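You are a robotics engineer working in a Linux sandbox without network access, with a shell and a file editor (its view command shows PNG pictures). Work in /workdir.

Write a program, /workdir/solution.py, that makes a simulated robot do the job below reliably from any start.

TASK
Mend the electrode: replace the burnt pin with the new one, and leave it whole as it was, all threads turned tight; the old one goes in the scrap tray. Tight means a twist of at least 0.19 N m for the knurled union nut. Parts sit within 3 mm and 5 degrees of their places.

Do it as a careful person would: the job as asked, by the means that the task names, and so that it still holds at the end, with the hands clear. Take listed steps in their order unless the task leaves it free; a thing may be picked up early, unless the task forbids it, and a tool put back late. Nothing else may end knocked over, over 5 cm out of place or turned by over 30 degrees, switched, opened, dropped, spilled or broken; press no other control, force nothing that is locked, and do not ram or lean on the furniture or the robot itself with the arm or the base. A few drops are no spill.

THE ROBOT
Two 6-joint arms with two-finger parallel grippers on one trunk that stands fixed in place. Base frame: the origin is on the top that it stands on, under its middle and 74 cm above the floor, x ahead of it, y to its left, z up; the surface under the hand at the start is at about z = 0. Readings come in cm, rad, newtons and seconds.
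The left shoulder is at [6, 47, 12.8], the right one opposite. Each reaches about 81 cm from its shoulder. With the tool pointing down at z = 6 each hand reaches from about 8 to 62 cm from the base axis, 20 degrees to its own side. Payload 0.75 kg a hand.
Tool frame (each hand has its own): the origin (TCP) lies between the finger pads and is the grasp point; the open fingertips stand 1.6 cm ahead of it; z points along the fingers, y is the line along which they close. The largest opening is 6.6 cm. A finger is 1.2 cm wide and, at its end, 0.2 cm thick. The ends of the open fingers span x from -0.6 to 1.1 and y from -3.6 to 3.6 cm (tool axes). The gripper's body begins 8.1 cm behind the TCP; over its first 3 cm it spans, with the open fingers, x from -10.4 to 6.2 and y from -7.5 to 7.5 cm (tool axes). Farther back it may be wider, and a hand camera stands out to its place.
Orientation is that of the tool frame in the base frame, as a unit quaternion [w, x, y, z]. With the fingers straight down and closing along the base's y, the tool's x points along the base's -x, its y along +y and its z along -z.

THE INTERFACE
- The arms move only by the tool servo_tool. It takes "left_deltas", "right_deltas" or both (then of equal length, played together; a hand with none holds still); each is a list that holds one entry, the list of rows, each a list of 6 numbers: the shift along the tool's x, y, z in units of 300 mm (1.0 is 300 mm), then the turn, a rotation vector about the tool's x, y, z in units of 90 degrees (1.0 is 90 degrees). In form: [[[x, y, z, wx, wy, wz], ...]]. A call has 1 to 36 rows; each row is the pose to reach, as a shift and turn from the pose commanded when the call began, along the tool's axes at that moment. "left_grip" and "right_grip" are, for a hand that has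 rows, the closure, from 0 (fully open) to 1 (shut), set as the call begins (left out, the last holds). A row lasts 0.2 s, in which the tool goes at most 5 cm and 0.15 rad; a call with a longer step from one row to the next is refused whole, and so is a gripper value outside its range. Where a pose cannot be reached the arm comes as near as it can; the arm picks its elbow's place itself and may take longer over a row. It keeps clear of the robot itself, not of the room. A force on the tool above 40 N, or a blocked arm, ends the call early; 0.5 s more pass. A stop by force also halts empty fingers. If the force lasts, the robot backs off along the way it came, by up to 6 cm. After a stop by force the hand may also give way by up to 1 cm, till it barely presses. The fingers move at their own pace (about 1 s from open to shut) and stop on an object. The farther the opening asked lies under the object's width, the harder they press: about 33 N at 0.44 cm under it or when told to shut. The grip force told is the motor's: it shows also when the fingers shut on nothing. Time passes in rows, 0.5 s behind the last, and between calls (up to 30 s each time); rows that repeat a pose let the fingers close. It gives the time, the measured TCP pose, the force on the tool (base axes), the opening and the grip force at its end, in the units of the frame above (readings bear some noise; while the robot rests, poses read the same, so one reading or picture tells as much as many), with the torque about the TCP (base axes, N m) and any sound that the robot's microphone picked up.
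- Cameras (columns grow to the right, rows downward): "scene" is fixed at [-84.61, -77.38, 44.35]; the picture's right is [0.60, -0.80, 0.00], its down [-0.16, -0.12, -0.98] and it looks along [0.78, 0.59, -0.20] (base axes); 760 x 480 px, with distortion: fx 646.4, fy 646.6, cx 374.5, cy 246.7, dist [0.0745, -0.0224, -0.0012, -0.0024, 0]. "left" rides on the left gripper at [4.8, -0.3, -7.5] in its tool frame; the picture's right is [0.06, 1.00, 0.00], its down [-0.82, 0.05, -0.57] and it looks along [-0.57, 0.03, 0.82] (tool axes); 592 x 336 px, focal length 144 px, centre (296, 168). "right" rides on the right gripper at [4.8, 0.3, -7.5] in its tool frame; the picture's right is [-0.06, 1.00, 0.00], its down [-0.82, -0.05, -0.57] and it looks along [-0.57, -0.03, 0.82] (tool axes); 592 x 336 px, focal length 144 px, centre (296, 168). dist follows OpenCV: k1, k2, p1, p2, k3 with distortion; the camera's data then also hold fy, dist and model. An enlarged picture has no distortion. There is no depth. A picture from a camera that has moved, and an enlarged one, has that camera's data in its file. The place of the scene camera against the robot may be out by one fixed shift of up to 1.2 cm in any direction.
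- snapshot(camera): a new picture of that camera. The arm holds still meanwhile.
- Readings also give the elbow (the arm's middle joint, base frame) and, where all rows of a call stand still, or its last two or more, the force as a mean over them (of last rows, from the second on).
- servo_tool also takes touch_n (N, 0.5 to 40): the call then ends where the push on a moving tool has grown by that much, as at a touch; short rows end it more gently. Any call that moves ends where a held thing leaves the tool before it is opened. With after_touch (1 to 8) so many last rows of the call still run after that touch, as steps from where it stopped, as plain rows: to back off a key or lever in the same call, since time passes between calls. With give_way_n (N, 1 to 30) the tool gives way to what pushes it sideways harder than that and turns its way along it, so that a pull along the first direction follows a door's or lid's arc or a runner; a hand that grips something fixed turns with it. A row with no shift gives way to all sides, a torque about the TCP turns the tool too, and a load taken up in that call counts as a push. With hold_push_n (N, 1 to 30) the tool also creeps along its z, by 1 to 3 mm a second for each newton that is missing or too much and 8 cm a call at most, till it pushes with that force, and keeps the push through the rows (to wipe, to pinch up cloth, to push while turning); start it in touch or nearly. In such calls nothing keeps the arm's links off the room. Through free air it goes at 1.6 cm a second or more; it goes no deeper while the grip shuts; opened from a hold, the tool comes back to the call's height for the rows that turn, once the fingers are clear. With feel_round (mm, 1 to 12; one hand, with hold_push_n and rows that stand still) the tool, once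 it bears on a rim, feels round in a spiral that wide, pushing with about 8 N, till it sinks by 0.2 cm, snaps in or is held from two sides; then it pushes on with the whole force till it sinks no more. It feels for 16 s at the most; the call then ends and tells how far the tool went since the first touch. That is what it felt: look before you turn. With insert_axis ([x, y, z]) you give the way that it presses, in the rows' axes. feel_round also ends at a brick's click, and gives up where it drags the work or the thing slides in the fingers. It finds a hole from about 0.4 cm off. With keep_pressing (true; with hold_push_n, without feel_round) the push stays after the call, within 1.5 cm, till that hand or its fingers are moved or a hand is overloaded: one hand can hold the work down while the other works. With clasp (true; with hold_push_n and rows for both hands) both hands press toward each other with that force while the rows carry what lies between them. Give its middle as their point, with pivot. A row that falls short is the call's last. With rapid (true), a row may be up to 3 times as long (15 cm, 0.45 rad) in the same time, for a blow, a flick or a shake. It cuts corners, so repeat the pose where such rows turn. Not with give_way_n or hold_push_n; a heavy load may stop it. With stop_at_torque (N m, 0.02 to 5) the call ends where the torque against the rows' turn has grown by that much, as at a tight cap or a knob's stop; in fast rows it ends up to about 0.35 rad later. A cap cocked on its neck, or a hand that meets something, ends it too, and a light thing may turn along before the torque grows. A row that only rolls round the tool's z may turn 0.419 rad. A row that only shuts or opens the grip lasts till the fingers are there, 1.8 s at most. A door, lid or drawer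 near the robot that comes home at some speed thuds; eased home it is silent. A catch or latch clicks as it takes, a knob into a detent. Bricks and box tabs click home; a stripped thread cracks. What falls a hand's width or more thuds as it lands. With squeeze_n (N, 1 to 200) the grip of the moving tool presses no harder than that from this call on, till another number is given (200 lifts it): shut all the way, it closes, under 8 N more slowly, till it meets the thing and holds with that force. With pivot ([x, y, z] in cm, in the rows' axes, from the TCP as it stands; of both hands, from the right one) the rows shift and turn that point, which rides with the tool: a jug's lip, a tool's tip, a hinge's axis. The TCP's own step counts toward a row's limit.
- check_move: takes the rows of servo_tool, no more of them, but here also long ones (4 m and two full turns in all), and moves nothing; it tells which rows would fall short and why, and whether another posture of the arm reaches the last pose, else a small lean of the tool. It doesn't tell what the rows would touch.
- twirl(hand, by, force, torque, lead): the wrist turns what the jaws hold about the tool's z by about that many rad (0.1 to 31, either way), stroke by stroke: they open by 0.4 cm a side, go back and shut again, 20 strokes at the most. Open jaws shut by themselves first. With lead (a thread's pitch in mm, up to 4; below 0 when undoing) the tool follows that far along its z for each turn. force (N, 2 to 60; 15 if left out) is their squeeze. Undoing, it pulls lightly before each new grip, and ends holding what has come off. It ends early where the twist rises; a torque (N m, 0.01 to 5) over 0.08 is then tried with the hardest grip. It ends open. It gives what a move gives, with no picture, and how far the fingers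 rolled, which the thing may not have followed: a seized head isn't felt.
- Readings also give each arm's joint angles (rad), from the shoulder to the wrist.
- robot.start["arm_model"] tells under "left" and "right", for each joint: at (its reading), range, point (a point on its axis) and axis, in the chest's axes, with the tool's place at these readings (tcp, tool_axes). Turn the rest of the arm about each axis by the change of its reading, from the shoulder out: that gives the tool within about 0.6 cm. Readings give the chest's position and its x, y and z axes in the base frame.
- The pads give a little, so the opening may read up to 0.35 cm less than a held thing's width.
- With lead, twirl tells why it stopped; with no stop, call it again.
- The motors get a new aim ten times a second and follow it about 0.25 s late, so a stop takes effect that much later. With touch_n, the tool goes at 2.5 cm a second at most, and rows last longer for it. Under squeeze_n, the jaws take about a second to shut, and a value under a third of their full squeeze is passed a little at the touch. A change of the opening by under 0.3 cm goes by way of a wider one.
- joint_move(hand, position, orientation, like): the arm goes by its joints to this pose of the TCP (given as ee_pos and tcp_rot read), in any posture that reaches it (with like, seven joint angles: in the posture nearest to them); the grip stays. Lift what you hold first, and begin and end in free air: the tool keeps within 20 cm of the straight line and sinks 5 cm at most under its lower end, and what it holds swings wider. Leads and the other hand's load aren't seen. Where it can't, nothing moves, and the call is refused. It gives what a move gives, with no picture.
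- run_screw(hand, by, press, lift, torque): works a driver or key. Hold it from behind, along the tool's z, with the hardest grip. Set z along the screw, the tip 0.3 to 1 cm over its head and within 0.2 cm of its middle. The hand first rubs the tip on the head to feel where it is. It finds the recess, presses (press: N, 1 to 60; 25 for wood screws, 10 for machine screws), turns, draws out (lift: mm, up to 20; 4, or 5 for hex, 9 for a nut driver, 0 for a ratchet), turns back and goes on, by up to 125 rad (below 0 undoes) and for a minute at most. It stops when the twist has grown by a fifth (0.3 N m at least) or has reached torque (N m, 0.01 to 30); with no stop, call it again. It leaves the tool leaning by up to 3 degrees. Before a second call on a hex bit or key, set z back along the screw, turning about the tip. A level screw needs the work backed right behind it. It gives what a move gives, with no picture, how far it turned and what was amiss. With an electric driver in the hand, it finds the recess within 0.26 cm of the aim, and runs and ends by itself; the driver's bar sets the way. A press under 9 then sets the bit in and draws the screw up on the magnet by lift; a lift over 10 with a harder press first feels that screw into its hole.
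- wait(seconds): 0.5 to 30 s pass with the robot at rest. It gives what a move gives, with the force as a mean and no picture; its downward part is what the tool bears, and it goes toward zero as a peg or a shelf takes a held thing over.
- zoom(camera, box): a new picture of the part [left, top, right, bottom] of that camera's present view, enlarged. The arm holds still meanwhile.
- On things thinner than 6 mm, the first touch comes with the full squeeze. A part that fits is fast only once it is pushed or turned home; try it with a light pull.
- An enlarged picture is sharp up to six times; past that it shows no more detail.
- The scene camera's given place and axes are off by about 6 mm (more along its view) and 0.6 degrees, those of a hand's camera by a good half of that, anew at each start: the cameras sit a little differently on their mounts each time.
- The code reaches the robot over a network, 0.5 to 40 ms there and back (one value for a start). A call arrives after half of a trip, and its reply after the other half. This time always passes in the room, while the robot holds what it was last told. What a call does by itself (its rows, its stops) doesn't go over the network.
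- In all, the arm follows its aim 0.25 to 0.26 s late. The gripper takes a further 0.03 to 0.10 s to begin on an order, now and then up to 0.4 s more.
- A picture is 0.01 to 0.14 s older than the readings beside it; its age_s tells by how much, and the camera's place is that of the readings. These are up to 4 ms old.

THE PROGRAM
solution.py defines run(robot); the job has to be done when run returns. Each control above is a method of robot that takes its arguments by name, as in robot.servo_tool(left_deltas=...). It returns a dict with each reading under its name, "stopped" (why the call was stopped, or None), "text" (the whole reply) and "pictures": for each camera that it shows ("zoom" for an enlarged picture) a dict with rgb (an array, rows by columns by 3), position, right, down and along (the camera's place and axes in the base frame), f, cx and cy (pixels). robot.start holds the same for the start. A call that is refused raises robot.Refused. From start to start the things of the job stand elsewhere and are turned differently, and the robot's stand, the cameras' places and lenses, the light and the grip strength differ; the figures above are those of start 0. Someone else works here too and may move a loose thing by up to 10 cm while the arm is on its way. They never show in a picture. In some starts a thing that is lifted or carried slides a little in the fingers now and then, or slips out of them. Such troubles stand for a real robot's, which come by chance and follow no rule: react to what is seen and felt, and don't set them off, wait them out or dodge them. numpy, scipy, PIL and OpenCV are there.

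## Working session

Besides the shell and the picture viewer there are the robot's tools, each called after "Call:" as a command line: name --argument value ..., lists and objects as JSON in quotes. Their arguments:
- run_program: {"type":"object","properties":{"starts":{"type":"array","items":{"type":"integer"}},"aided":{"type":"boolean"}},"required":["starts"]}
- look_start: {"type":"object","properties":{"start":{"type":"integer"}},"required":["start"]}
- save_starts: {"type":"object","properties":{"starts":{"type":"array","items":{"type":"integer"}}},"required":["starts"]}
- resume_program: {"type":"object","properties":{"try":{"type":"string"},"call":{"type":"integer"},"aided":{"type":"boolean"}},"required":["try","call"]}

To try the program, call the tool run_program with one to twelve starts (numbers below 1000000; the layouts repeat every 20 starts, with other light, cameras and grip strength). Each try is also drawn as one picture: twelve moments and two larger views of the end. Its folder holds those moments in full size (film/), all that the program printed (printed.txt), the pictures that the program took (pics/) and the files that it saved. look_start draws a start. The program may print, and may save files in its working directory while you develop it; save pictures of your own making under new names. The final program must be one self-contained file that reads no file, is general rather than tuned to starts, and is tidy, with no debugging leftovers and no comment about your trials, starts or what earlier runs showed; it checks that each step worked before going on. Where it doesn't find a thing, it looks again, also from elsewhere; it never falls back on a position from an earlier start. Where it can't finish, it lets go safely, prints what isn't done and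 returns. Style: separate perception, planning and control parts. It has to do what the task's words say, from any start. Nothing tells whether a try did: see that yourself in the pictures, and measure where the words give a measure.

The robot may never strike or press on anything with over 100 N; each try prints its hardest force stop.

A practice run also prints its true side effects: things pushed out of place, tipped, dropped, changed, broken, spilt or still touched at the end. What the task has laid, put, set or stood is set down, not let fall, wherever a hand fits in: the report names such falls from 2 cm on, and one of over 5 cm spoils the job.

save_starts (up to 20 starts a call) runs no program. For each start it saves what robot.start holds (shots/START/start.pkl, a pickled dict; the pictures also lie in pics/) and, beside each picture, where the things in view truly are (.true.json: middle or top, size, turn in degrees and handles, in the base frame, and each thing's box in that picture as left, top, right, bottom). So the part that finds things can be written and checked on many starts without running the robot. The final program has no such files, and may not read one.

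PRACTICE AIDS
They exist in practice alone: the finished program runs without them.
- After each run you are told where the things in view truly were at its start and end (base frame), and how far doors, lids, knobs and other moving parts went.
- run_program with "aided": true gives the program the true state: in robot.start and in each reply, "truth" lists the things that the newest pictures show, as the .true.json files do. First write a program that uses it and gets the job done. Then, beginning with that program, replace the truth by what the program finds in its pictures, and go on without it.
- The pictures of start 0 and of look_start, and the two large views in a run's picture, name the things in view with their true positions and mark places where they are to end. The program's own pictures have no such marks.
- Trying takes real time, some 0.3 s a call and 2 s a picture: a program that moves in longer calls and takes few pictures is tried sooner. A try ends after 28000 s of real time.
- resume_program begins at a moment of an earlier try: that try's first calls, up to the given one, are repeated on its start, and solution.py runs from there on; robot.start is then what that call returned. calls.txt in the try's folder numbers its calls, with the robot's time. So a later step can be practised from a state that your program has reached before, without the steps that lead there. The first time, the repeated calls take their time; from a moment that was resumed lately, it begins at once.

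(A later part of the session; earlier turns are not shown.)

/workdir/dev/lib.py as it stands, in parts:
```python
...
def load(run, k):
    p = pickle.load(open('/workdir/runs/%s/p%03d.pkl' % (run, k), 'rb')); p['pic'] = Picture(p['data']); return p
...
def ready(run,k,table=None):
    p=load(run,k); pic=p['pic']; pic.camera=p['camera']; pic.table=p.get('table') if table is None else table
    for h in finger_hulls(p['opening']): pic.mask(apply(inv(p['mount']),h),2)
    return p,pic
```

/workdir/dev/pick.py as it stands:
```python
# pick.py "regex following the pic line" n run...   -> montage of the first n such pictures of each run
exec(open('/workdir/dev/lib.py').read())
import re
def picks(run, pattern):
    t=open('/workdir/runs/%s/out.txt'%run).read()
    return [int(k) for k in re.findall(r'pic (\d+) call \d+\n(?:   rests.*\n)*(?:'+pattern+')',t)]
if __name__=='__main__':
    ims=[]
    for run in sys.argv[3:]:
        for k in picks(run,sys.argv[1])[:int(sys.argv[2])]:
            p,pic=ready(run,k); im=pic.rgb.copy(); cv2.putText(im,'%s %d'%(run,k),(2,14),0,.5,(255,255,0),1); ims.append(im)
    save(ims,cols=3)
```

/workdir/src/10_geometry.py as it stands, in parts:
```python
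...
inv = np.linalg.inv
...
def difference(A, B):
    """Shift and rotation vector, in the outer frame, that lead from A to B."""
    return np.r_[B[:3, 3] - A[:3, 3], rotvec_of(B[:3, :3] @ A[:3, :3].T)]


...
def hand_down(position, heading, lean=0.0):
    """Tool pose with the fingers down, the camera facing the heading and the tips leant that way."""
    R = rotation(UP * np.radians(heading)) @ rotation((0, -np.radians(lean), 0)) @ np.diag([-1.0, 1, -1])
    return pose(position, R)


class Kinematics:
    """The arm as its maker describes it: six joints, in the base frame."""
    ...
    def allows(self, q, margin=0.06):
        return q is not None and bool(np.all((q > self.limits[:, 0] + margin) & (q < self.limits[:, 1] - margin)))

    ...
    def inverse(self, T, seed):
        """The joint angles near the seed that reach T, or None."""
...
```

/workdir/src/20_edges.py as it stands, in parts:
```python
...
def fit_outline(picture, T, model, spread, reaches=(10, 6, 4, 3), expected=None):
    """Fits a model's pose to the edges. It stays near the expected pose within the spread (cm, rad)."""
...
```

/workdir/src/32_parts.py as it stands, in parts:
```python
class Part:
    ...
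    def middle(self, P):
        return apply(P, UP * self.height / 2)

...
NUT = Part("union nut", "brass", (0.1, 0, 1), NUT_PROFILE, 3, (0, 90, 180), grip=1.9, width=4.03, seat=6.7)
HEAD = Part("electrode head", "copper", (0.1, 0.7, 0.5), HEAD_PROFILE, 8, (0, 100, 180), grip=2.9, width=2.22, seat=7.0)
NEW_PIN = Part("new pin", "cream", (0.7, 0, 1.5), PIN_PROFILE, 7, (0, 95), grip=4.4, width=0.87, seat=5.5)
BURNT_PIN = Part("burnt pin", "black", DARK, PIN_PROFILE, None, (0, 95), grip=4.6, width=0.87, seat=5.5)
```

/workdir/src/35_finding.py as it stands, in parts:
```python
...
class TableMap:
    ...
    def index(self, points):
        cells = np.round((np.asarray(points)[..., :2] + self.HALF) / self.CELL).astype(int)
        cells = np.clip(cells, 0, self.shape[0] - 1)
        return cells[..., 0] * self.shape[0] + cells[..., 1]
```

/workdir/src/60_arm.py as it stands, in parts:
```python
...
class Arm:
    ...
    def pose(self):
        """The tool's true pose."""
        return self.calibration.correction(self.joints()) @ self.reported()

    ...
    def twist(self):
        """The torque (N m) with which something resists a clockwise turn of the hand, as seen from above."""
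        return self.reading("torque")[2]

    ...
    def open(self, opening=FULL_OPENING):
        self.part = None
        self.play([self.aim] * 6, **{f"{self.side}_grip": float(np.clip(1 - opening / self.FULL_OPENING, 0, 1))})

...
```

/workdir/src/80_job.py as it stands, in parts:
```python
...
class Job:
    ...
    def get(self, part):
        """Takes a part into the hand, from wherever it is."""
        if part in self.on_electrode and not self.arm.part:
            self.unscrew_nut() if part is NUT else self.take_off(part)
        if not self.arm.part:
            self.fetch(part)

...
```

```bash
cd /workdir && ls shots | head -30 && cat > /tmp/a.py <<'E'
exec(open('/workdir/dev/lib.py').read())
s=pickle.load(open('/workdir/shots/3/start.pkl','rb'))
chest=pose(s["chest position"], np.array(s["chest axes"], float).T)
k=Kinematics(s['arm_model']['right'],chest)
print(k.limits,k.shoulder,k.reach,k.hand_length,k.at)
q0=np.array(s['right_joint angles'])[k.JOINTS]
for z in (2,4.4,10,17,24,31):
    out=[]
    for r in (6,8,10,11,12,13,14,16):
        q=k.inverse(hand_down(k.shoulder*(1,1,0)+(r,0,z),0),np.r_[0,q0[1:5],0])
        out.append('%d:%s'%(r,'-' if q is None else ('ok' if k.allows(q) else 'lim')+str(np.round(q[[1,2,4]],2))))
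    print(z,*out)
E
python3 /tmp/a.py; grep -h "held" runs/019_start*/out.txt runs/018_start*/out.txt | head -120
```

```text
0
1
10
11
12
13
14
15
16
17
18
19
2
3
4
5
6
7
8
9
[[-3.054  3.054]
 [-1.815  1.222]
 [ 0.035  3.107]
 [-3.054  3.054]
 [-1.833  2.199]
 [-3.054  3.054]] [  6.019 -46.988  12.79 ] 60.58602351413385 19.97272640420991 [ 0.218 -0.145  1.51   0.004  1.792  0.227]
2 6:ok[-0.95  2.97  1.12] 8:ok[-0.8   2.93  1.01] 10:ok[-0.67  2.89  0.93] 11:ok[-0.61  2.86  0.89] 12:ok[-0.56  2.83  0.87] 13:ok[-0.51  2.81  0.85] 14:ok[-0.46  2.78  0.83] 16:ok[-0.38  2.72  0.8 ]
4.4 6:ok[-1.03  2.9   1.27] 8:ok[-0.89  2.87  1.16] 10:ok[-0.76  2.83  1.08] 11:ok[-0.7   2.8   1.04] 12:ok[-0.65  2.78  1.01] 13:ok[-0.6   2.75  0.99] 14:ok[-0.55  2.73  0.96] 16:ok[-0.46  2.67  0.93]
10 6:ok[-1.09  2.73  1.51] 8:ok[-0.98  2.7   1.42] 10:ok[-0.88  2.67  1.35] 11:ok[-0.83  2.65  1.32] 12:ok[-0.78  2.63  1.29] 13:ok[-0.73  2.61  1.26] 14:ok[-0.68  2.59  1.24] 16:ok[-0.6   2.54  1.2 ]
17 6:ok[-1.08  2.49  1.73] 8:ok[-0.99  2.47  1.66] 10:ok[-0.91  2.44  1.61] 11:ok[-0.87  2.43  1.58] 12:ok[-0.82  2.41  1.55] 13:ok[-0.78  2.4   1.53] 14:ok[-0.74  2.38  1.51] 16:ok[-0.67  2.34  1.47]
24 6:ok[-1.01  2.23  1.92] 8:ok[-0.94  2.22  1.86] 10:ok[-0.87  2.2   1.82] 11:ok[-0.84  2.18  1.79] 12:ok[-0.8   2.17  1.77] 13:ok[-0.77  2.15  1.75] 14:ok[-0.73  2.14  1.73] 16:ok[-0.66  2.1   1.7 ]
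31 6:ok[-0.91  1.95  2.1 ] 8:ok[-0.85  1.94  2.05] 10:ok[-0.79  1.92  2.01] 11:ok[-0.76  1.91  1.99] 12:ok[-0.73  1.89  1.98] 13:ok[-0.7   1.88  1.96] 14:ok[-0.67  1.87  1.94] 16:ok[-0.61  1.83  1.92]
held first union nut [ 0.16 -0.    1.94] [0.12 0.   1.96] 0.685
held first union nut [ 0.21 -0.03  1.82] [0.22 0.   1.78] 0.731
held first union nut [ 0.22 -0.05  1.81] [ 0.2  -0.    1.82] 0.667
held first union nut [ 0.4  -0.    1.82] [ 0.34 -0.    1.82] 0.696
held first union nut [ 0.3  -0.02  1.8 ] [0.26 0.   1.85] 0.713
held first union nut [ 0.3  -0.02  1.83] [ 0.24 -0.    1.85] 0.688
held first union nut [ 0.36 -0.    1.9 ] [0.34 0.   1.91] 0.696
held first union nut [ 0.22 -0.06  1.92] [ 0.2  -0.    1.89] 0.697
held first union nut [ 0.23 -0.02  1.91] [0.19 0.   1.92] 0.722
held union nut shift [-0.07 -0.01  0.06] -1.197 0.759 82
held first electrode head [ 0.21 -0.07  3.02] [0.32 0.01 2.93] 0.718
held first electrode head [ 0.26 -0.03  2.85] [ 0.22 -0.    2.71] 0.868
held electrode head shift [ 0.01 -0.01 -0.03] -1.262 0.922 71
held first burnt pin [ 0.18 -0.05  4.76] [0.22 0.01 4.71] 0.907
held burnt pin shift [-0.02  0.02  0.41] -4.884 0.932 41
held first new pin [ 0.17 -0.03  4.47] [0.19 0.   4.43] 0.945
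held new pin shift [-0.05 -0.04  0.12] 0.996 0.679 38
held new pin shift [-0.18 -0.03  1.18] 2.471 0.645 40
held first electrode head [ 0.17 -0.01  2.83] [ 0.12 -0.    2.93] 0.947
held electrode head shift [-0. -0. -0.] -0.38 0.935 72
held electrode head shift [-0.  0. -0.] -0.361 0.948 73
held first union nut [0.14 0.02 1.88] [0.12 0.   1.92] 0.83
held union nut shift [-0.01 -0.    0.28] -3.785 0.796 90
held union nut shift [-0.03  0.   -0.04] -0.005 0.778 84
held first union nut [ 0.18 -0.01  1.94] [0.21 0.   1.93] 0.736
held first union nut [ 0.19 -0.02  1.85] [0.23 0.   1.83] 0.694
held first union nut [0.25 0.01 1.81] [ 0.25 -0.    1.87] 0.657
held first union nut [0.23 0.01 1.68] [0.22 0.   1.71] 0.71
held first union nut [ 0.27 -0.05  1.95] [0.31 0.   1.91] 0.701
held first union nut [ 0.17 -0.01  1.85] [ 0.17 -0.    1.85] 0.661
held first union nut [ 0.35 -0.    2.  ] [ 0.33 -0.    2.02] 0.695
held first union nut [ 0.02 -0.06  1.96] [ 0.06 -0.    1.91] 0.692
held first union nut [ 0.17 -0.05  1.81] [ 0.23 -0.    1.78] 0.696
held union nut shift [0.01 0.02 0.2 ] -0.167 0.823 93
held first electrode head [ 0.06 -0.03  2.68] [ 0.21 -0.    3.09] 0.653
held electrode head shift [ 0.02 -0.02  0.42] 0.069 0.963 77
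held first burnt pin [ 0.24 -0.07  4.66] [0.25 0.01 4.58] 0.767
held burnt pin shift [-0.06  0.03  0.28] -4.046 1.0 43
held first new pin [0.18 0.01 4.49] [0.25 0.01 4.34] 0.923
held new pin shift [ 0.03  0.01 -0.06] -0.246 0.736 39
held new pin shift [-0.05  0.    0.1 ] 0.414 0.66 35
held new pin shift [-0.07 -0.01  0.15] 0.684 0.925 49
held first electrode head [ 0.23 -0.03  2.85] [ 0.19 -0.    2.85] 0.935
held electrode head shift [ 0.03  0.   -0.07] -3.812 0.863 69
held electrode head shift [ 0.03  0.   -0.07] -3.528 0.877 71
held electrode head shift [-0.12 -0.03  0.16] 0.546 0.921 70
held first union nut [ 0.28 -0.02  1.97] [0.22 0.   2.04] 0.763
held union nut shift [-0.04  0.01  0.22] -3.186 0.782 97
held union nut shift [-0.03  0.02 -0.03] -2.667 0.726 90
held union nut shift [-0.03  0.01 -0.  ] -2.869 0.712 89
held union nut shift [ 0.02  0.04 -0.09] -2.266 0.658 79
held union nut shift [ 0.02  0.05 -0.09] -1.83 0.686 83
held union nut shift [ 0.03  0.06 -0.11] -1.502 0.664 81
held first union nut [ 0.41 -0.02  1.97] [0.21 0.   1.93] 0.655
held first union nut [ 0.29 -0.01  1.86] [0.08 0.   1.87] 0.664
held first union nut [ 0.32 -0.01  1.92] [0.16 0.   1.9 ] 0.681
held first union nut [ 0.35 -0.01  1.98] [0.2  0.01 1.95] 0.579
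held first union nut [ 0.42 -0.01  1.98] [0.26 0.01 1.94] 0.675
held first union nut [ 0.4  -0.    1.96] [0.22 0.   1.92] 0.713
held first union nut [0.45 0.   1.91] [0.27 0.   1.89] 0.632
held first union nut [0.38 0.   1.89] [0.23 0.   1.86] 0.632
held union nut shift [-0.02  0.01 -0.06] -1.316 0.858 97
held first electrode head [-0.02  0.    2.98] [0.27 0.   2.95] 0.579
held electrode head shift [ 0.1  -0.02  0.11] -1.644 0.864 70
held first burnt pin [-0.02 -0.09  4.18] [ 0.03 -0.01  4.5 ] 0.781
held burnt pin shift [-0.13  0.02  0.92] -4.547 0.976 40
held first new pin [ 0.21 -0.05  4.6 ] [ 0.26 -0.01  4.48] 0.929
held new pin shift [-0.09 -0.01  0.22] 0.754 0.732 41
held new pin shift [-0.04 -0.02  0.95] -0.114 0.594 41
held first electrode head [ 0.06 -0.03  2.83] [ 0.15 -0.    2.85] 0.838
held electrode head shift [ 0.04  0.02 -0.08] -4.38 0.907 68
held electrode head shift [ 0.05  0.   -0.12] -4.87 0.831 64
held electrode head shift [-0.01 -0.01 -0.04] -0.757 0.821 64
held first union nut [ 0.32 -0.    1.91] [ 0.25 -0.    1.98] 0.904
held union nut shift [-0.01 -0.02 -0.01] -0.484 0.798 91
held union nut shift [-0.02 -0.01  0.03] -0.16 0.719 82
held first union nut [ 0.27 -0.    1.75] [0.19 0.   1.73] 0.529
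held first union nut [ 0.28 -0.01  1.77] [0.2  0.   1.78] 0.562
held first union nut [ 0.4  -0.    1.83] [0.35 0.   1.84] 0.568
held first union nut [ 0.33 -0.02  1.85] [ 0.24 -0.    1.89] 0.528
held first union nut [ 0.34 -0.02  1.89] [0.28 0.   1.91] 0.564
held first union nut [ 0.2  -0.04  1.84] [ 0.12 -0.    1.86] 0.514
held first union nut [ 0.31 -0.03  1.86] [0.25 0.   1.89] 0.56
held first union nut [ 0.32 -0.03  1.83] [ 0.26 -0.    1.88] 0.578
held first union nut [ 0.41 -0.02  1.85] [ 0.34 -0.    1.86] 0.616
held union nut shift [-0.08  0.02  0.1 ] -1.799 0.812 91
held first electrode head [0.06 0.14 2.84] [ 0.12 -0.    2.8 ] 0.734
held electrode head shift [-0.03 -0.07  0.01] -0.538 0.88 66
held first burnt pin [0.12 0.09 4.44] [0.16 0.   4.53] 0.744
held burnt pin shift [-0.23 -0.06  0.76] -1.688 0.953 41
held first union nut [ 0.13 -0.02  1.74] [ 0.06 -0.    1.89] 0.407
held first union nut [0.38 0.01 1.64] [0.28 0.   1.78] 0.453
held first union nut [ 0.27 -0.02  1.59] [ 0.18 -0.    1.77] 0.466
held first union nut [ 0.29 -0.01  1.66] [ 0.19 -0.    1.87] 0.404
held first union nut [ 0.28 -0.02  1.67] [ 0.19 -0.    1.86] 0.433
held first union nut [ 0.24 -0.03  1.7 ] [ 0.13 -0.    1.88] 0.442
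held first union nut [ 0.3  -0.07  1.78] [ 0.27 -0.    1.92] 0.464
held first union nut [ 0.39 -0.02  1.7 ] [ 0.3  -0.    1.91] 0.495
held first union nut [0.24 0.01 1.85] [ 0.27 -0.    1.91] 0.431
held union nut shift [ 0.03 -0.   -0.08] 1.036 0.528 57
held first union nut [ 0.15 -0.03  1.92] [ 0.19 -0.    2.04] 0.4
held first union nut [ 0.22 -0.03  1.91] [0.26 0.   2.01] 0.474
held first union nut [ 0.04 -0.05  1.7 ] [ 0.08 -0.    1.81] 0.442
held first union nut [0.03 0.06 1.82] [ 0.18 -0.    1.85] 0.358
held first union nut [0.13 0.01 1.86] [0.23 0.   1.95] 0.414
held first union nut [0.28 0.01 1.78] [ 0.25 -0.    2.  ] 0.491
held first union nut [ 0.23 -0.04  1.76] [0.24 0.   1.89] 0.455
held first union nut [0.05 0.03 1.94] [0.18 0.   1.95] 0.455
held first union nut [0.2  0.   1.66] [ 0.17 -0.    1.87] 0.491
held union nut shift [-0.07 -0.03  0.23] -0.722 0.486 53
held first electrode head [ 0.25 -0.06  3.13] [ 0.27 -0.    3.1 ] 0.667
held electrode head shift [ 0.04  0.02 -0.04] 0.049 0.819 59
held first electrode head [ 0.34 -0.03  2.89] [0.24 0.   2.98] 0.712
held electrode head shift [-0.02 -0.    0.04] -0.344 0.773 51
held first burnt pin [ 0.19 -0.02  4.51] [0.11 0.   4.63] 0.6
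held first union nut [ 0.32 -0.03  1.78] [0.28 0.   1.95] 0.36
held first union nut [ 0.24 -0.04  1.72] [ 0.2  -0.    1.89] 0.38
held first union nut [ 0.38 -0.02  1.71] [ 0.29 -0.    1.93] 0.373
held first union nut [ 0.34 -0.03  1.78] [ 0.29 -0.    1.96] 0.442
held first union nut [ 0.25 -0.02  1.66] [0.17 0.   1.86] 0.427
```

```bash
cd /workdir && cat > /tmp/a.py <<'E'
exec(open('/workdir/dev/pick.py').read().split("if __name__")[0])
import time
from multiprocessing import Pool
PARTS={p.name:p for p in (NUT,HEAD,NEW_PIN,BURNT_PIN)}
def held_pose(picture, part, mount, held):
    start = inv(mount) @ held
    still = fit_outline(picture, start, part.outline, (0.04, 0.04, 0.04, 0.01, 0.01, 0.01), (8, 5, 4, 3))
    fits=[]
    for slide in (0, 0.35, 0.7, 1.1):
        for turn in (-0.25,0,0.25):
            T=inv(mount) @ twist((0,0,slide,0,turn,0)) @ held
            fits.append(fit_outline(picture, T, part.outline, (0.3, 0.3, 0.3, 0.1, 0.1, 0.01), (14,8, 5, 3)))
    moved=max(fits,key=lambda f:f.count)
    return still,moved
def job(a):
    run,k,first=a
    p,pic=ready(run,k); 
    if not p.get('part'): return ''
    part=PARTS[p['part']]; out='%s %d %s z%.1f %s'%(run,k,part.name[:8],(p['tool']@p['held'])[2,3],'F' if first else ' ')
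    for pert in ((0,0,0,0,0,0),(0,0,.5,0,0,0),(0,0,1,0,0,0),(.4,0,0,0,0,0),(0,0,0,0,.2,0)):
        held=inv(twist(pert))@p['held']
        still,moved=held_pose(pic,part,p['mount'],held)
        after=p['mount']@moved.T
        d=part.middle(after)-part.middle(p['held']); turn=np.degrees(difference(p['held'],after)[4])
        out+=' | %3d>%3d %5.2f %5.2f %3.0f'%(still.count,moved.count,d[0],d[2],turn)
    return out
if __name__=='__main__':
    jobs=[]
    for d in sorted(glob.glob('/workdir/runs/01[4789]_start*')):
        run=d.split('/')[-1]
        jobs+=[(run,k,0) for k in picks(run,'held (?!first)')]
    with Pool() as P: print('\n'.join(sorted([x for x in P.map(job,jobs) if x],key=lambda l:l.split()[2])))
E
nproc; time python3 /tmp/a.py
```

```text
2
019_start40 40 burnt pi z10.3   |  36> 41 -0.06  0.29  -4 |  30> 42 -0.08  0.31  -4 |  28> 40 -0.20  0.30  -1 |  28> 41 -0.24  0.39  -1 |  17> 44 -0.85  0.69 -26
019_start56 33 burnt pi z10.5   |  42> 44 -0.07  0.35  -4 |  28> 43 -0.06  0.32  -4 |  18> 42 -0.14  0.20  -1 |  24> 43 -0.10  0.41  -4 |  17> 43 -0.09  0.37  -4
019_start62 32 burnt pi z10.1   |  34> 35 -0.21  0.38  -2 |  20> 34 -0.18  0.09  -1 |  20> 34 -0.12 -0.02  -1 |  15> 39 -0.24  0.67  -4 |  10> 35 -0.81  0.51 -24
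019_start63 33 burnt pi z10.6   |  34> 42 -0.25  0.79  -3 |  32> 41 -0.22  0.30  -0 |  20> 41 -0.20  0.27  -0 |  28> 42 -0.28  0.83  -2 |  25> 42 -0.25  0.79  -3
017_start40 29 electrod z3.7   |  71> 77 -0.36  1.14 -16 |  25> 72  0.11 -0.10  -4 |  19> 70  0.10 -0.08  -3 |  16> 84 -0.68  0.60 -20 |  48> 86 -0.79  0.52 -27
017_start56 28 electrod z4.1   |  74> 78 -0.13  0.10  -8 |  35> 75  0.08 -0.13  -5 |  24> 76 -0.13  0.10  -8 |  30> 85 -0.58  0.46 -19 |  51> 99 -0.77  0.50 -26
017_start61 29 electrod z4.2   |  63> 73  0.08 -0.14  -4 |  24> 73  0.08 -0.14  -4 |  23> 71  0.07 -0.13  -4 |  10> 70  0.07 -0.13  -4 |  58> 87 -0.82  0.54 -26
017_start63 29 electrod z3.7   |  68> 73  0.01 -0.07  -4 |  24> 75  0.01 -0.07  -4 |  21> 73  0.01 -0.07  -4 |  27> 75 -0.29  0.21 -10 |  68> 80 -1.06  0.53 -34
017_start67 29 electrod z4.0   |  82> 82 -0.12  0.04  -1 |  34> 81 -0.12  0.05  -1 |  22> 81 -0.12  0.04  -1 |  26> 81 -0.12  0.06  -1 |  81> 89 -1.00  0.61 -28
017_start68 29 electrod z3.9   |  74> 84 -0.24  0.12 -10 |  44> 85 -0.25  0.11 -10 |  34> 78 -0.18  0.03  -9 |  35> 84 -0.71  0.53 -18 |  83> 96 -0.74  0.41 -25
017_start70 28 electrod z3.8   |  79> 80  0.01 -0.02  -0 |  31> 80  0.01 -0.02  -0 |  33> 80  0.01 -0.02  -0 |  15> 81 -0.86  0.69 -20 |  63> 92 -1.01  0.51 -30
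018_start56 29 electrod z4.1   |  79> 87 -0.58  0.43 -20 |  40> 88 -0.49  0.37 -18 |  30> 82 -0.15  0.15  -9 |  28> 92 -0.57  0.48 -19 |  56> 98 -0.73  0.54 -24
018_start56 44 electrod z3.4   |  76> 90 -0.45  0.33 -18 |  30> 83 -0.22  0.20 -10 |  32> 79 -0.10  0.08  -8 |  25> 80 -0.76  0.67 -20 |  54> 96 -0.66  0.45 -24
018_start61 29 electrod z3.9   |  71> 77  0.03 -0.10  -4 |  35> 77  0.03 -0.10  -4 |  26> 79 -0.16  0.08  -8 |  28> 78 -0.99  0.86 -24 |  62> 85 -1.10  0.78 -30
018_start62 28 electrod z3.7   |  68> 76 -0.26  0.12  -9 |  48> 72 -0.24  0.09  -8 |  30> 73  0.27 -0.69 -15 |  35> 83 -0.93  0.68 -18 |  71> 88 -0.80  0.39 -26
018_start63 29 electrod z3.7   |  65> 73 -0.20  0.09 -12 |  26> 69 -0.15  0.05 -11 |  20> 77  0.00 -0.10  -7 |  28> 70 -0.30  0.20 -13 |  44> 91 -0.81  0.46 -28
018_start67 29 electrod z4.0   |  78> 81 -0.29  0.13  -9 |  35> 81 -0.28  0.13  -9 |  23> 80 -0.28  0.12  -9 |  25> 80 -0.29  0.14  -9 |  81> 83 -0.98  0.59 -27
019_start40 36 electrod z3.7   |  72> 75 -0.28  0.41 -10 |  25> 75  0.09  0.01  -4 |  14> 73 -0.14  0.21  -8 |  16> 87 -0.74  0.70 -22 |  49> 87 -0.84  0.70 -26
019_start40 55 electrod z13.4   |  68> 78 -0.23  0.24 -10 |  23> 77 -0.19  0.21  -9 |  26> 74 -0.14  0.16  -8 |  26> 82 -0.73  0.70 -18 |  42> 90 -0.84  0.62 -26
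019_start40 56 electrod z11.9   |  71> 78 -0.14  0.16  -8 |  24> 79 -0.13  0.15  -8 |  26> 77 -0.14  0.17  -7 |  19> 86 -0.77  0.75 -19 |  47> 87 -1.00  0.81 -27
019_start56 29 electrod z4.1   |  76> 79 -0.27  0.14 -11 |  36> 81 -0.00 -0.15  -6 |  25> 81 -0.20  0.03 -11 |  34> 79 -0.76  0.64 -17 |  66> 97 -0.79  0.49 -25
019_start56 50 electrod z13.4   |  66> 76 -0.02  0.01  -5 |  27> 79 -0.25  0.20 -11 |  34> 75 -0.12  0.10  -7 |  23> 88 -0.63  0.54 -18 |  56> 95 -0.84  0.63 -25
019_start56 51 electrod z11.9   |  64> 76 -0.01 -0.00  -4 |  25> 74 -0.13  0.12  -7 |  25> 75 -0.00 -0.01  -4 |  23> 90 -0.62  0.52 -19 |  54> 85 -0.81  0.62 -24
019_start56 52 electrod z8.6   |  70> 67 -0.02  0.02  -4 |  27> 67 -0.03  0.02  -4 |  27> 67 -0.02  0.02  -4 |  22> 94 -1.18  1.08 -22 |  45> 90 -0.77  0.54 -25
019_start62 28 electrod z3.7   |  70> 73 -0.21  0.06  -9 |  38> 74 -0.21  0.06  -9 |  34> 73 -0.21  0.05  -9 |  33> 76 -0.24  0.09  -9 |  78> 94 -0.82  0.43 -26
019_start62 49 electrod z13.1   |  57> 82 -0.20  0.79 -18 |  37> 75 -0.08 -0.26 -14 |  32> 74 -0.29  0.12  -9 |  33> 75 -0.53  0.56   2 |  72> 93 -1.08  0.63 -29
019_start62 50 electrod z11.9   |  53> 70 -0.29  0.12  -9 |  34> 70 -0.27  0.08  -9 |  31> 73 -0.27  0.09  -9 |  37> 73 -0.19  0.03  -6 |  69> 84 -0.96  0.54 -27
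019_start62 51 electrod z9.6   |  64> 71 -0.41  0.98 -19 |  41> 78 -0.76  0.46 -16 |  29> 73 -0.46  0.23  -9 |  49> 98 -0.81  0.49 -17 |  64> 91 -1.00  0.45 -26
019_start63 29 electrod z3.8   |  67> 70 -0.28  0.19  -8 |  24> 71 -0.28  0.19  -8 |  14> 71 -0.28  0.18  -8 |  27> 70 -0.29  0.20  -8 |  64> 81 -1.15  0.59 -34
019_start40 48 new pin z10.4   |  36> 43  0.27  0.47  14 |  21> 43 -0.27  0.31  31 |  25> 46 -0.55  0.66  33 |  15> 41  0.11  0.75  15 |  19> 38 -0.11  0.52  -0
019_start40 49 new pin z8.3   |  28> 47 -0.28  1.24   4 |  14> 47 -0.25  1.19   4 |  18> 37 -0.37  1.00   8 |  17> 38 -0.31  0.99   0 |  21> 46 -0.29  1.26   4
019_start56 42 new pin z10.1   |  41> 43  0.47 -0.06   9 |  21> 42 -0.00 -0.01  -0 |  11> 43 -0.03  0.05  -0 |  12> 41 -0.10  0.18   1 |  20> 43 -0.02  0.04  -0
019_start56 43 new pin z8.6   |  35> 37  0.51 -0.05  10 |  15> 40 -0.35  0.95   1 |  15> 35 -0.39 -0.08  -9 |  13> 40 -0.82  0.15 -15 |  24> 43 -0.28  1.26   8
019_start56 44 new pin z7.3   |  48> 49 -0.15  0.28   1 |  24> 49 -0.14  0.26   1 |  11> 49 -0.13  0.24   1 |  11> 49 -0.17  0.33   1 |  23> 49 -0.14  0.27   1
019_start62 42 new pin z10.2   |  41> 50  0.16  0.79  15 |  22> 48  0.17  0.77  15 |  27> 42 -0.12  0.34   0 |  28> 44  0.06  0.77  12 |  22> 46 -0.56  0.03 -25
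019_start62 43 new pin z8.3   |  33> 44 -0.11  1.16  -0 |  19> 37  0.22 -0.35  -4 |   9> 35 -0.16  0.16   1 |  15> 39 -0.69  0.19 -14 |  26> 50 -0.28  1.45   2
017_start40 24 union nu z3.7   |  77>101 -0.09  0.25  -6 |  50>100 -0.09  0.25  -6 |  29>101 -0.09  0.24  -6 |  37>100 -0.45  0.64  -7 |  63>100 -0.10  0.26  -6
017_start56 23 union nu z4.2   |  92>106 -0.06  0.09  -5 |  76>107 -0.05  0.07  -5 |  40> 95 -0.00  0.05  -8 |  51>101 -0.33  0.42  -6 |  88>106 -0.10  0.12  -5
017_start61 24 union nu z3.9   |  87> 99 -0.04  0.11  -6 |  74> 97 -0.04  0.11  -6 |  27> 96 -0.04  0.12  -6 |  46>104 -0.32  0.44  -6 |  60>104 -0.28  0.39  -6
017_start63 24 union nu z3.7   |  82>102  0.02  0.14  -6 |  30>102  0.02  0.14  -7 |  25>103  0.02  0.13  -6 |  26>103 -0.28  0.48  -7 |  65>104 -0.28  0.47  -7
017_start67 24 union nu z4.0   |  83>101  0.05  0.12  -7 |  17>103  0.05  0.12  -7 |  24>103  0.05  0.12  -7 |  23> 92 -0.26  0.44  -6 |  67>103  0.05  0.12  -7
017_start68 24 union nu z3.9   |  89>110  0.04  0.10  -6 |  50>111  0.04  0.10  -6 |  41> 97  0.08  0.06  -7 |  34>108 -0.25  0.45  -8 |  72>110  0.03  0.10  -6
017_start70 23 union nu z3.9   |  94>108 -0.03  0.08  -6 |  57>107 -0.03  0.08  -6 |  24> 97  0.04  0.01  -8 |  47>100 -0.38  0.48  -8 |  76>107 -0.02  0.08  -6
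018_start40 24 union nu z3.7   |  84>101 -0.04  0.13  -6 |  75>101 -0.03  0.12  -6 |  40>105 -0.03  0.12  -6 |  37>102 -0.36  0.49  -7 |  72>100 -0.07  0.15  -6
018_start56 24 union nu z4.3   |  88> 99 -0.06  0.09  -6 |  55>101 -0.06  0.09  -6 |  32> 98 -0.02  0.06  -7 |  50> 98 -0.35  0.43  -6 |  74> 99 -0.07  0.10  -6
018_start61 24 union nu z4.1   |  93>106 -0.04  0.06  -5 |  86>105 -0.04  0.06  -5 |  21> 95  0.01  0.01  -7 |  55>109 -0.36  0.44  -8 |  85>105 -0.04  0.06  -5
018_start62 23 union nu z3.7   |  81>108  0.14 -0.01  -1 |  51>108  0.14 -0.01  -1 |  33>108  0.14 -0.03  -1 |  36> 97 -0.09  0.36  -3 |  81>107  0.14 -0.01  -1
018_start63 24 union nu z3.7   |  82>102  0.00  0.14  -6 |  58>103  0.00  0.13  -6 |  23> 94  0.05  0.10  -8 |  26>109 -0.27  0.46  -6 |  70>107 -0.26  0.44  -6
018_start67 24 union nu z4.1   |  89>104 -0.01  0.15  -7 |  49>104 -0.01  0.15  -7 |  25>104  0.00  0.13  -6 |  42> 91 -0.07  0.13  -1 |  72>105 -0.01  0.15  -6
019_start40 24 union nu z3.6   |  85>103 -0.02  0.13  -6 |  52> 98 -0.02  0.14  -6 |  39>101  0.03  0.09  -7 |  34>100 -0.33  0.49  -7 |  77>100 -0.02  0.14  -6
019_start40 62 union nu z12.9   |  79> 98  0.04  0.21  -5 |  36> 99  0.04  0.21  -5 |  39> 98  0.04  0.21  -5 |  36> 96 -0.26  0.51  -3 |  67>104 -0.25  0.55  -5
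019_start40 63 union nu z11.5   |  85> 97 -0.38  0.43 -10 |  59> 96  0.04 -0.06  -5 |  38> 96  0.04 -0.06  -5 |  48> 93 -0.24  0.21  -3 |  82> 97  0.03 -0.05  -5
019_start56 24 union nu z4.1   |  88>107 -0.03  0.41  -6 |  41>107 -0.03  0.40  -6 |  39> 96  0.04  0.34  -8 |  31>100 -0.13  0.46  -2 |  71>109 -0.06  0.45  -6
019_start56 58 union nu z12.9   |  88>100 -0.28  0.51 -10 |  37> 99 -0.02  0.20  -5 |  45>100  0.00  0.17  -5 |  32> 97 -0.18  0.35  -3 |  71> 94 -0.24  0.46  -6
019_start56 59 union nu z11.6   |  84> 98 -0.23  0.25  -6 |  79> 96 -0.31  0.34 -10 |  37>100 -0.03  0.00  -6 |  56> 95 -0.29  0.32  -8 |  82>100 -0.22  0.25  -6
019_start56 60 union nu z10.5   |  82> 98 -0.24  0.26  -6 |  77> 94 -0.14  0.11  -4 |  38> 95 -0.04  0.02  -6 |  55> 96 -0.24  0.23  -5 |  76> 97 -0.24  0.25  -6
019_start56 61 union nu z9.4   |  84>101 -0.28  0.31  -9 |  63> 94 -0.14  0.07  -3 |  44> 98 -0.06  0.05  -7 |  59> 95 -0.33  0.38  -9 |  82> 97 -0.24  0.27  -6
019_start56 62 union nu z8.7   |  75> 96 -0.18  0.18  -6 |  65> 95 -0.19  0.17 -14 |  44> 99 -0.10  0.10  -9 |  49> 94 -0.29  0.32  -7 |  85>103 -0.29  0.34  -7
019_start56 63 union nu z8.3   |  82>104 -0.29  0.32  -9 |  56> 97 -0.31  0.33 -10 |  41> 99 -0.07  0.06  -7 |  53> 99 -0.30  0.35  -8 |  82>102 -0.24  0.27  -7
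019_start62 23 union nu z3.8   |  96>100 -0.01  0.30 -11 |  31>102  0.14  0.11  -6 |  37>101  0.13 -0.04  -1 |  29> 98 -0.14  0.35  -3 |  72> 99  0.12 -0.03  -1
019_start62 57 union nu z13.0   |  84> 98  0.02 -0.01  -2 |  39> 98  0.02 -0.00  -2 |  45> 95  0.00  0.04  -3 |  29> 96 -0.20  0.40  -7 |  73> 96 -0.19  0.35  -7
019_start62 58 union nu z11.5   |  80> 87 -0.28  0.51 -13 |  34> 87  0.04 -0.04  -2 |  43> 96  0.06 -0.05  -2 |  23> 94 -0.18  0.38  -6 |  70> 97  0.01  0.17  -7
019_start63 24 union nu z3.7   |  82>102  0.00  0.14  -6 |  54>102  0.00  0.14  -6 |  26> 93  0.06  0.09  -8 |  28>106 -0.28  0.46  -7 |  69>104 -0.27  0.45  -7
real	0m15.116s
user	0m29.005s
sys	0m0.211s
```

```bash
cd /workdir && python3 - <<'E'
s=open('/tmp/a.py').read()
a=s.index('def held_pose'); b=s.index('def job')
s=s[:a]+'''def held_pose(picture, part, mount, held):
    def fit(x, z, spread):
        return fit_outline(picture, inv(mount) @ pose((x, 0, z)) @ held, part.outline, [spread] * 3 + [0.02] * 3, (8, 5, 3))
    still = fit(0, 0, 0.06)
    moved=max((fit(x, z, 0.15) for x in (-0.3, 0, 0.3) for z in (0, 0.3, 0.6, 0.9, 1.2)), key=lambda f:f.share)
    return still,moved
'''+s[b:]
s=s.replace("(still.count,moved.count,","(100*still.share,100*moved.share,")
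open('/tmp/a.py','w').write(s)
E
time python3 /tmp/a.py
```

```text
019_start40 40 burnt pi z10.3   |  88> 95 -0.28  0.46  -0 |  72> 95 -0.09  0.10  -2 |  71> 93 -0.18  0.28  -1 |  71> 95 -0.53  0.94   2 |  94> 94 -0.58  0.27 -10
019_start56 33 burnt pi z10.5   | 100>100 -0.18  0.28  -1 |  77>100 -0.20  0.31  -1 |  60>100 -0.17  0.25  -1 |  64>100 -0.19  0.28  -1 |  84> 95  0.11  0.74 -10
019_start62 32 burnt pi z10.1   | 100>100 -0.29  0.29   0 |  63>100 -0.24  0.19  -0 |  68>100 -0.27  0.24  -0 |  48>100 -0.50  0.67   2 | 100>100 -0.53 -0.03 -10
019_start63 33 burnt pi z10.6   |  85> 97 -0.10  0.40  -3 |  82> 97 -0.26  0.82  -3 |  70> 97 -0.06  0.30  -3 |  82> 97 -0.34  0.52   1 |  70> 95  0.10  1.12 -12
017_start40 29 electrod z3.7   |  93> 94  0.11 -0.10  -4 |  31> 96  0.10 -0.09  -4 |  30> 96  0.10 -0.08  -3 |  20> 93  0.05  0.01  -1 |  68> 90 -0.13  0.12  -9
017_start56 28 electrod z4.1   |  94> 94  0.01  0.02  -1 |  45> 94  0.01  0.01  -1 |  34> 94  0.01  0.01  -1 |  40> 94  0.00  0.02  -1 |  67> 83 -0.18  0.16  -9
017_start61 29 electrod z4.2   |  83> 87  0.07 -0.12  -4 |  29> 87  0.08 -0.15  -4 |  32> 87  0.08 -0.15  -4 |  13> 89  0.07 -0.11  -4 |  70> 83 -0.12  0.05  -9
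017_start63 29 electrod z3.7   |  87> 90  0.00 -0.06  -4 |  31> 92 -0.02  0.00  -4 |  30> 91  0.00 -0.06  -4 |  34> 91  0.00 -0.06  -4 |  82> 87 -0.23  0.15  -9
017_start67 29 electrod z4.0   |  98> 98 -0.12  0.05  -1 |  45> 98 -0.12  0.04  -1 |  32> 98 -0.11  0.03  -1 |  31> 98 -0.13  0.06  -1 |  87> 89 -0.25  0.10  -9
017_start68 29 electrod z3.9   |  97> 97 -0.09  0.03  -1 |  54> 93 -0.09  0.03  -1 |  52> 94 -0.09  0.03  -1 |  48> 93 -0.09  0.03  -1 |  91> 94 -0.26  0.13 -10
017_start70 28 electrod z3.8   |  98> 98  0.01 -0.02  -0 |  44>100  0.01 -0.02  -0 |  45>100  0.00 -0.01  -0 |  27>100  0.00 -0.01  -0 |  85> 87 -0.48  0.47  -9
018_start56 29 electrod z4.1   |  95> 95  0.03  0.01  -0 |  49> 96  0.01  0.06   1 |  43> 95  0.03  0.01  -1 |  33> 96  0.03  0.02  -0 |  53> 87 -0.35  0.39  -9
018_start56 44 electrod z3.4   |  96> 96  0.05  0.02   2 |  43> 97  0.05  0.02   2 |  35> 96  0.05  0.02   2 |  34> 96  0.04  0.03   2 |  55> 91 -0.22  0.21 -11
018_start61 29 electrod z3.9   |  86> 89  0.02 -0.08  -4 |  44> 90  0.03 -0.09  -4 |  37> 89  0.03 -0.10  -4 |  33> 90  0.03 -0.09  -4 |  69> 87 -0.16  0.09  -9
018_start62 28 electrod z3.7   |  89> 89 -0.10  0.05  -0 |  64> 92 -0.02 -0.11  -4 |  39> 89 -0.10  0.04  -0 |  52> 91 -0.15  0.11  -0 |  88> 90 -0.26  0.10 -10
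018_start63 29 electrod z3.7   |  84> 88 -0.00 -0.08  -7 |  37> 84 -0.15  0.18  -1 |  34> 84 -0.12  0.11  -1 |  34> 86 -0.14  0.17  -1 |  54> 82  0.02 -0.13  -8
018_start67 29 electrod z4.0   |  90> 93 -0.17  0.10  -1 |  44> 95 -0.16  0.09  -1 |  30> 96 -0.16  0.08  -1 |  34> 95 -0.16  0.09  -1 |  89> 91 -0.29  0.13 -10
019_start40 36 electrod z3.7   |  88> 94  0.09  0.00  -3 |  38> 96  0.09  0.02  -4 |  20> 92  0.09 -0.00  -3 |  23> 95  0.08  0.05  -3 |  58> 90 -0.15  0.25  -9
019_start40 55 electrod z13.4   |  89> 93  0.11 -0.09  -3 |  37> 93  0.10 -0.08  -3 |  36> 90  0.12 -0.10  -3 |  36> 92  0.04  0.08  -2 |  56> 90 -0.14  0.14  -8
019_start40 56 electrod z11.9   |  93> 93  0.10 -0.08  -3 |  34> 96  0.11 -0.08  -3 |  31> 94  0.04  0.04   0 |  26> 94  0.09 -0.05  -3 |  60> 92 -0.13  0.13  -8
019_start56 29 electrod z4.1   |  97> 97 -0.08  0.01  -2 |  52> 96 -0.08  0.01  -2 |  37> 97 -0.08  0.01  -2 |  42> 96 -0.08  0.02  -2 |  86> 84 -0.47  0.41 -10
019_start56 50 electrod z13.4   |  85> 88  0.00  0.01  -1 |  43> 89 -0.09  0.16   2 |  50> 88 -0.00  0.01  -3 |  28> 87 -0.02  0.04  -3 |  67> 82 -0.37  0.38 -11
019_start56 51 electrod z11.9   |  83> 89 -0.36  0.56   3 |  38> 90 -0.35  0.53   3 |  37> 91  0.00 -0.00  -3 |  32> 86  0.04  0.01  -2 |  63> 83 -0.16  0.14  -8
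019_start56 52 electrod z8.6   |  92> 92 -0.09  0.15   1 |  39> 92 -0.08  0.14   1 |  34> 92 -0.09  0.15   1 |  26> 91 -0.12  0.20   1 |  54> 71 -0.35  0.35 -11
019_start62 28 electrod z3.7   |  89> 89 -0.08  0.02  -0 |  52> 90 -0.09  0.03  -0 |  51> 89 -0.08  0.01  -0 |  57> 90 -0.34  0.31  -4 |  89> 89 -0.27  0.11 -10
019_start62 49 electrod z13.1   |  86> 86 -0.03 -0.14  -4 |  54> 89 -0.03 -0.14  -4 |  42> 83 -0.44  0.41  -1 |  46> 90 -0.04 -0.12  -4 |  92> 92 -0.28  0.09  -9
019_start62 50 electrod z11.9   |  81> 91 -0.51  0.51   2 |  47> 84 -0.12  0.01  -1 |  45> 81 -0.11 -0.01  -1 |  48> 88 -0.18  0.07  -2 |  87> 91 -0.28  0.09  -9
019_start62 51 electrod z9.6   |  85> 88 -0.11 -0.06  -1 |  53> 82 -0.36  0.25  -1 |  50> 84 -0.40  0.29   2 |  64> 86 -0.30  0.14  -3 |  66> 72 -0.44  0.22  -9
019_start63 29 electrod z3.8   |  91> 93 -0.04 -0.05  -4 |  30> 94 -0.06  0.01  -4 |  24> 94 -0.03 -0.07  -4 |  34> 91 -0.03 -0.05  -4 |  87> 91 -0.28  0.17  -9
019_start40 48 new pin z10.4   |  69> 67 -0.02  0.04   1 |  39> 67 -0.05  0.10   1 |  67> 67 -0.07 -0.96  -1 |  34> 68 -0.49  0.44  -3 |  50> 65  0.07 -0.04 -11
019_start40 49 new pin z8.3   |  50> 66 -0.13  1.37  -0 |  21> 62 -0.04  0.87   1 |  51> 60  0.18  0.29   0 |  31> 65 -0.79  1.00  -1 |  55> 72 -0.63  0.59 -12
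019_start56 42 new pin z10.1   |  75> 77 -0.10  0.19   1 |  40> 77  0.06 -0.13  -1 |  30> 80 -0.07  0.12   0 |  25> 77 -0.03  0.04  -0 |  57> 80 -0.50  0.10  -9
019_start56 43 new pin z8.6   |  67> 69 -0.21  0.41   1 |  39> 66  0.12 -0.25  -2 |  33> 66 -0.13  0.24   1 |  31> 72 -0.65  0.82  -1 |  67> 86 -0.52  0.10  -9
019_start56 44 new pin z7.3   |  90> 92 -0.16  0.30   1 |  46> 92 -0.17  0.33   1 |  28> 92 -0.01 -0.00  -0 |  32> 92 -0.10  0.19   0 |  65> 88 -0.50  0.08  -9
019_start62 42 new pin z10.2   |  75> 75 -0.07  0.54  -2 |  52> 73 -0.22  0.53   1 |  64> 76 -0.12 -1.16   1 |  54> 73 -0.21  0.50   1 |  64> 76  0.14 -0.17 -11
019_start62 43 new pin z8.3   |  57> 63 -0.26  0.63  -0 |  33> 63  0.29 -0.13  -0 |  43> 66 -0.06  0.21  -2 |  41> 68 -0.78  0.87  -1 |  58> 65 -0.58  0.36 -11
017_start40 24 union nu z3.7   |  78> 85 -0.28  0.40  -3 |  47> 85 -0.09  0.25  -6 |  36> 84 -0.07  0.21  -5 |  32> 78 -0.32  0.44  -2 |  47> 81 -0.02  0.18  -9
017_start56 23 union nu z4.2   |  80> 82 -0.05  0.07  -5 |  74> 82 -0.26  0.26  -3 |  39> 85 -0.04  0.06  -5 |  71> 80 -0.06 -0.08  -1 |  75> 86 -0.39  0.49  -9
017_start61 24 union nu z3.9   |  78> 83 -0.02  0.09  -6 |  71> 82 -0.01  0.07  -6 |  26> 84 -0.01  0.07  -6 |  44> 75 -0.08  0.10  -1 |  52> 80 -0.36  0.48  -8
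017_start63 24 union nu z3.7   |  77> 83  0.03  0.11  -6 |  42> 83  0.03  0.11  -6 |  24> 83  0.03  0.11  -6 |  26> 77 -0.03  0.11  -1 |  57> 80 -0.01  0.18  -7
017_start67 24 union nu z4.0   |  76> 84  0.07  0.09  -6 |  19> 84  0.07  0.09  -6 |  25> 84  0.07  0.09  -6 |  42> 79  0.00  0.07  -0 |  53> 83  0.03  0.15  -7
017_start68 24 union nu z3.9   |  80> 85  0.06  0.08  -4 |  42> 90  0.05  0.07  -5 |  41> 90  0.06  0.05  -5 |  25> 84 -0.07  0.11  -2 |  60> 86 -0.24  0.44  -9
017_start70 23 union nu z3.9   |  84> 86 -0.04 -0.06  -1 |  55> 89  0.00  0.03  -6 |  29> 88  0.01  0.03  -6 |  62> 83 -0.31  0.37  -4 |  72> 82 -0.41  0.50  -9
018_start40 24 union nu z3.7   |  80> 82 -0.03  0.12  -6 |  72> 84 -0.02  0.11  -6 |  40> 83 -0.02  0.10  -6 |  33> 77 -0.32  0.41  -3 |  56> 81 -0.42  0.56  -9
018_start56 24 union nu z4.3   |  82> 83 -0.05  0.08  -6 |  52> 83 -0.03  0.03  -5 |  41> 83 -0.03  0.03  -5 |  49> 85 -0.08 -0.00  -1 |  63> 80 -0.40  0.49  -8
018_start61 24 union nu z4.1   |  81> 83 -0.04  0.06  -5 |  77> 83 -0.02  0.02  -5 |  21> 84 -0.02  0.02  -5 |  53> 78 -0.07  0.01   1 |  69> 84 -0.37  0.45  -8
018_start62 23 union nu z3.7   |  73> 87  0.16  0.10  -5 |  50> 84  0.16  0.10  -5 |  38> 90  0.14 -0.02  -1 |  33> 73 -0.12  0.33  -2 |  67> 78  0.21  0.08  -9
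018_start63 24 union nu z3.7   |  78> 83  0.01  0.12  -6 |  50> 83  0.01  0.11  -6 |  23> 83  0.01  0.11  -6 |  25> 77 -0.03  0.10  -1 |  67> 81 -0.36  0.54  -9
018_start67 24 union nu z4.1   |  79> 83  0.01  0.12  -6 |  47> 84  0.02  0.10  -6 |  25> 84  0.01  0.11  -6 |  44> 79 -0.04  0.09  -1 |  60> 75  0.05  0.09  -9
019_start40 24 union nu z3.6   |  78> 84  0.01  0.09  -6 |  47> 84 -0.02  0.14  -6 |  42> 83 -0.00  0.11  -6 |  33> 81 -0.07  0.14  -1 |  65> 85 -0.41  0.56  -9
019_start40 62 union nu z12.9   |  72> 76 -0.00  0.17   1 |  41> 78 -0.26  0.52  -3 |  36> 78 -0.00  0.16   1 |  37> 79 -0.00  0.16   1 |  57> 80 -0.45  0.76 -10
019_start40 63 union nu z11.5   |  77> 76  0.01 -0.13   1 |  49> 76 -0.24  0.22  -3 |  32> 77 -0.00 -0.13   1 |  54> 81 -0.03 -0.14  -0 |  63> 80 -0.42  0.47  -9
019_start56 24 union nu z4.1   |  76> 86 -0.03  0.40  -5 |  44> 85 -0.02  0.39  -5 |  41> 86 -0.02  0.38  -5 |  29> 81 -0.06  0.36  -1 |  61> 88 -0.37  0.82  -9
019_start56 58 union nu z12.9   |  76> 74  0.03 -0.04  -1 |  31> 77 -0.17  0.34  -3 |  39> 74  0.02  0.07   0 |  30> 77 -0.12  0.28  -3 |  58> 80 -0.28  0.52 -10
019_start56 59 union nu z11.6   |  66> 75 -0.23  0.22  -4 |  68> 75  0.02 -0.24  -1 |  34> 70  0.01 -0.14   1 |  54> 75 -0.09 -0.01  -2 |  67> 76 -0.31  0.34 -10
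019_start56 60 union nu z10.5   |  72> 73  0.04 -0.16   1 |  65> 74  0.04 -0.19   1 |  35> 71  0.04 -0.19   1 |  48> 76 -0.14  0.08  -3 |  64> 81 -0.31  0.34 -10
019_start56 61 union nu z9.4   |  72> 68 -0.30  0.25  -2 |  63> 72  0.05 -0.11   1 |  40> 69  0.06 -0.22   2 |  59> 73 -0.13  0.07  -3 |  68> 74 -0.31  0.35 -11
019_start56 62 union nu z8.7   |  68> 70 -0.30  0.24  -3 |  54> 69  0.05 -0.15   1 |  42> 71 -0.09 -0.09  -1 |  44> 66 -0.14  0.06  -0 |  70> 83 -0.32  0.35 -11
019_start56 63 union nu z8.3   |  66> 72 -0.34  0.28  -2 |  50> 71 -0.37  0.31  -2 |  41> 69 -0.36  0.30  -2 |  44> 75 -0.13  0.06  -3 |  66> 84 -0.31  0.35 -11
019_start62 23 union nu z3.8   |  81> 84  0.16  0.06  -5 |  41> 87  0.08  0.05  -1 |  41> 84  0.16  0.06  -5 |  24> 82 -0.09  0.26  -2 |  60> 83  0.13  0.11  -6
019_start62 57 union nu z13.0   |  84> 85  0.03 -0.00  -2 |  34> 81  0.12  0.01  -5 |  42> 85  0.03 -0.01  -2 |  29> 80 -0.01  0.10  -2 |  63> 76  0.09  0.07  -7
019_start62 58 union nu z11.5   |  72> 77  0.11  0.02  -5 |  31> 78  0.11  0.02  -5 |  38> 77  0.05 -0.05  -2 |  21> 78 -0.01  0.10  -2 |  54> 75 -0.08  0.29 -10
019_start63 24 union nu z3.7   |  74> 83 -0.05  0.18  -1 |  49> 82  0.01  0.12  -6 |  26> 83  0.02  0.10  -6 |  42> 77 -0.03  0.10  -1 |  62> 83 -0.35  0.54  -9
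real	0m13.872s
user	0m26.649s
sys	0m0.227s
```

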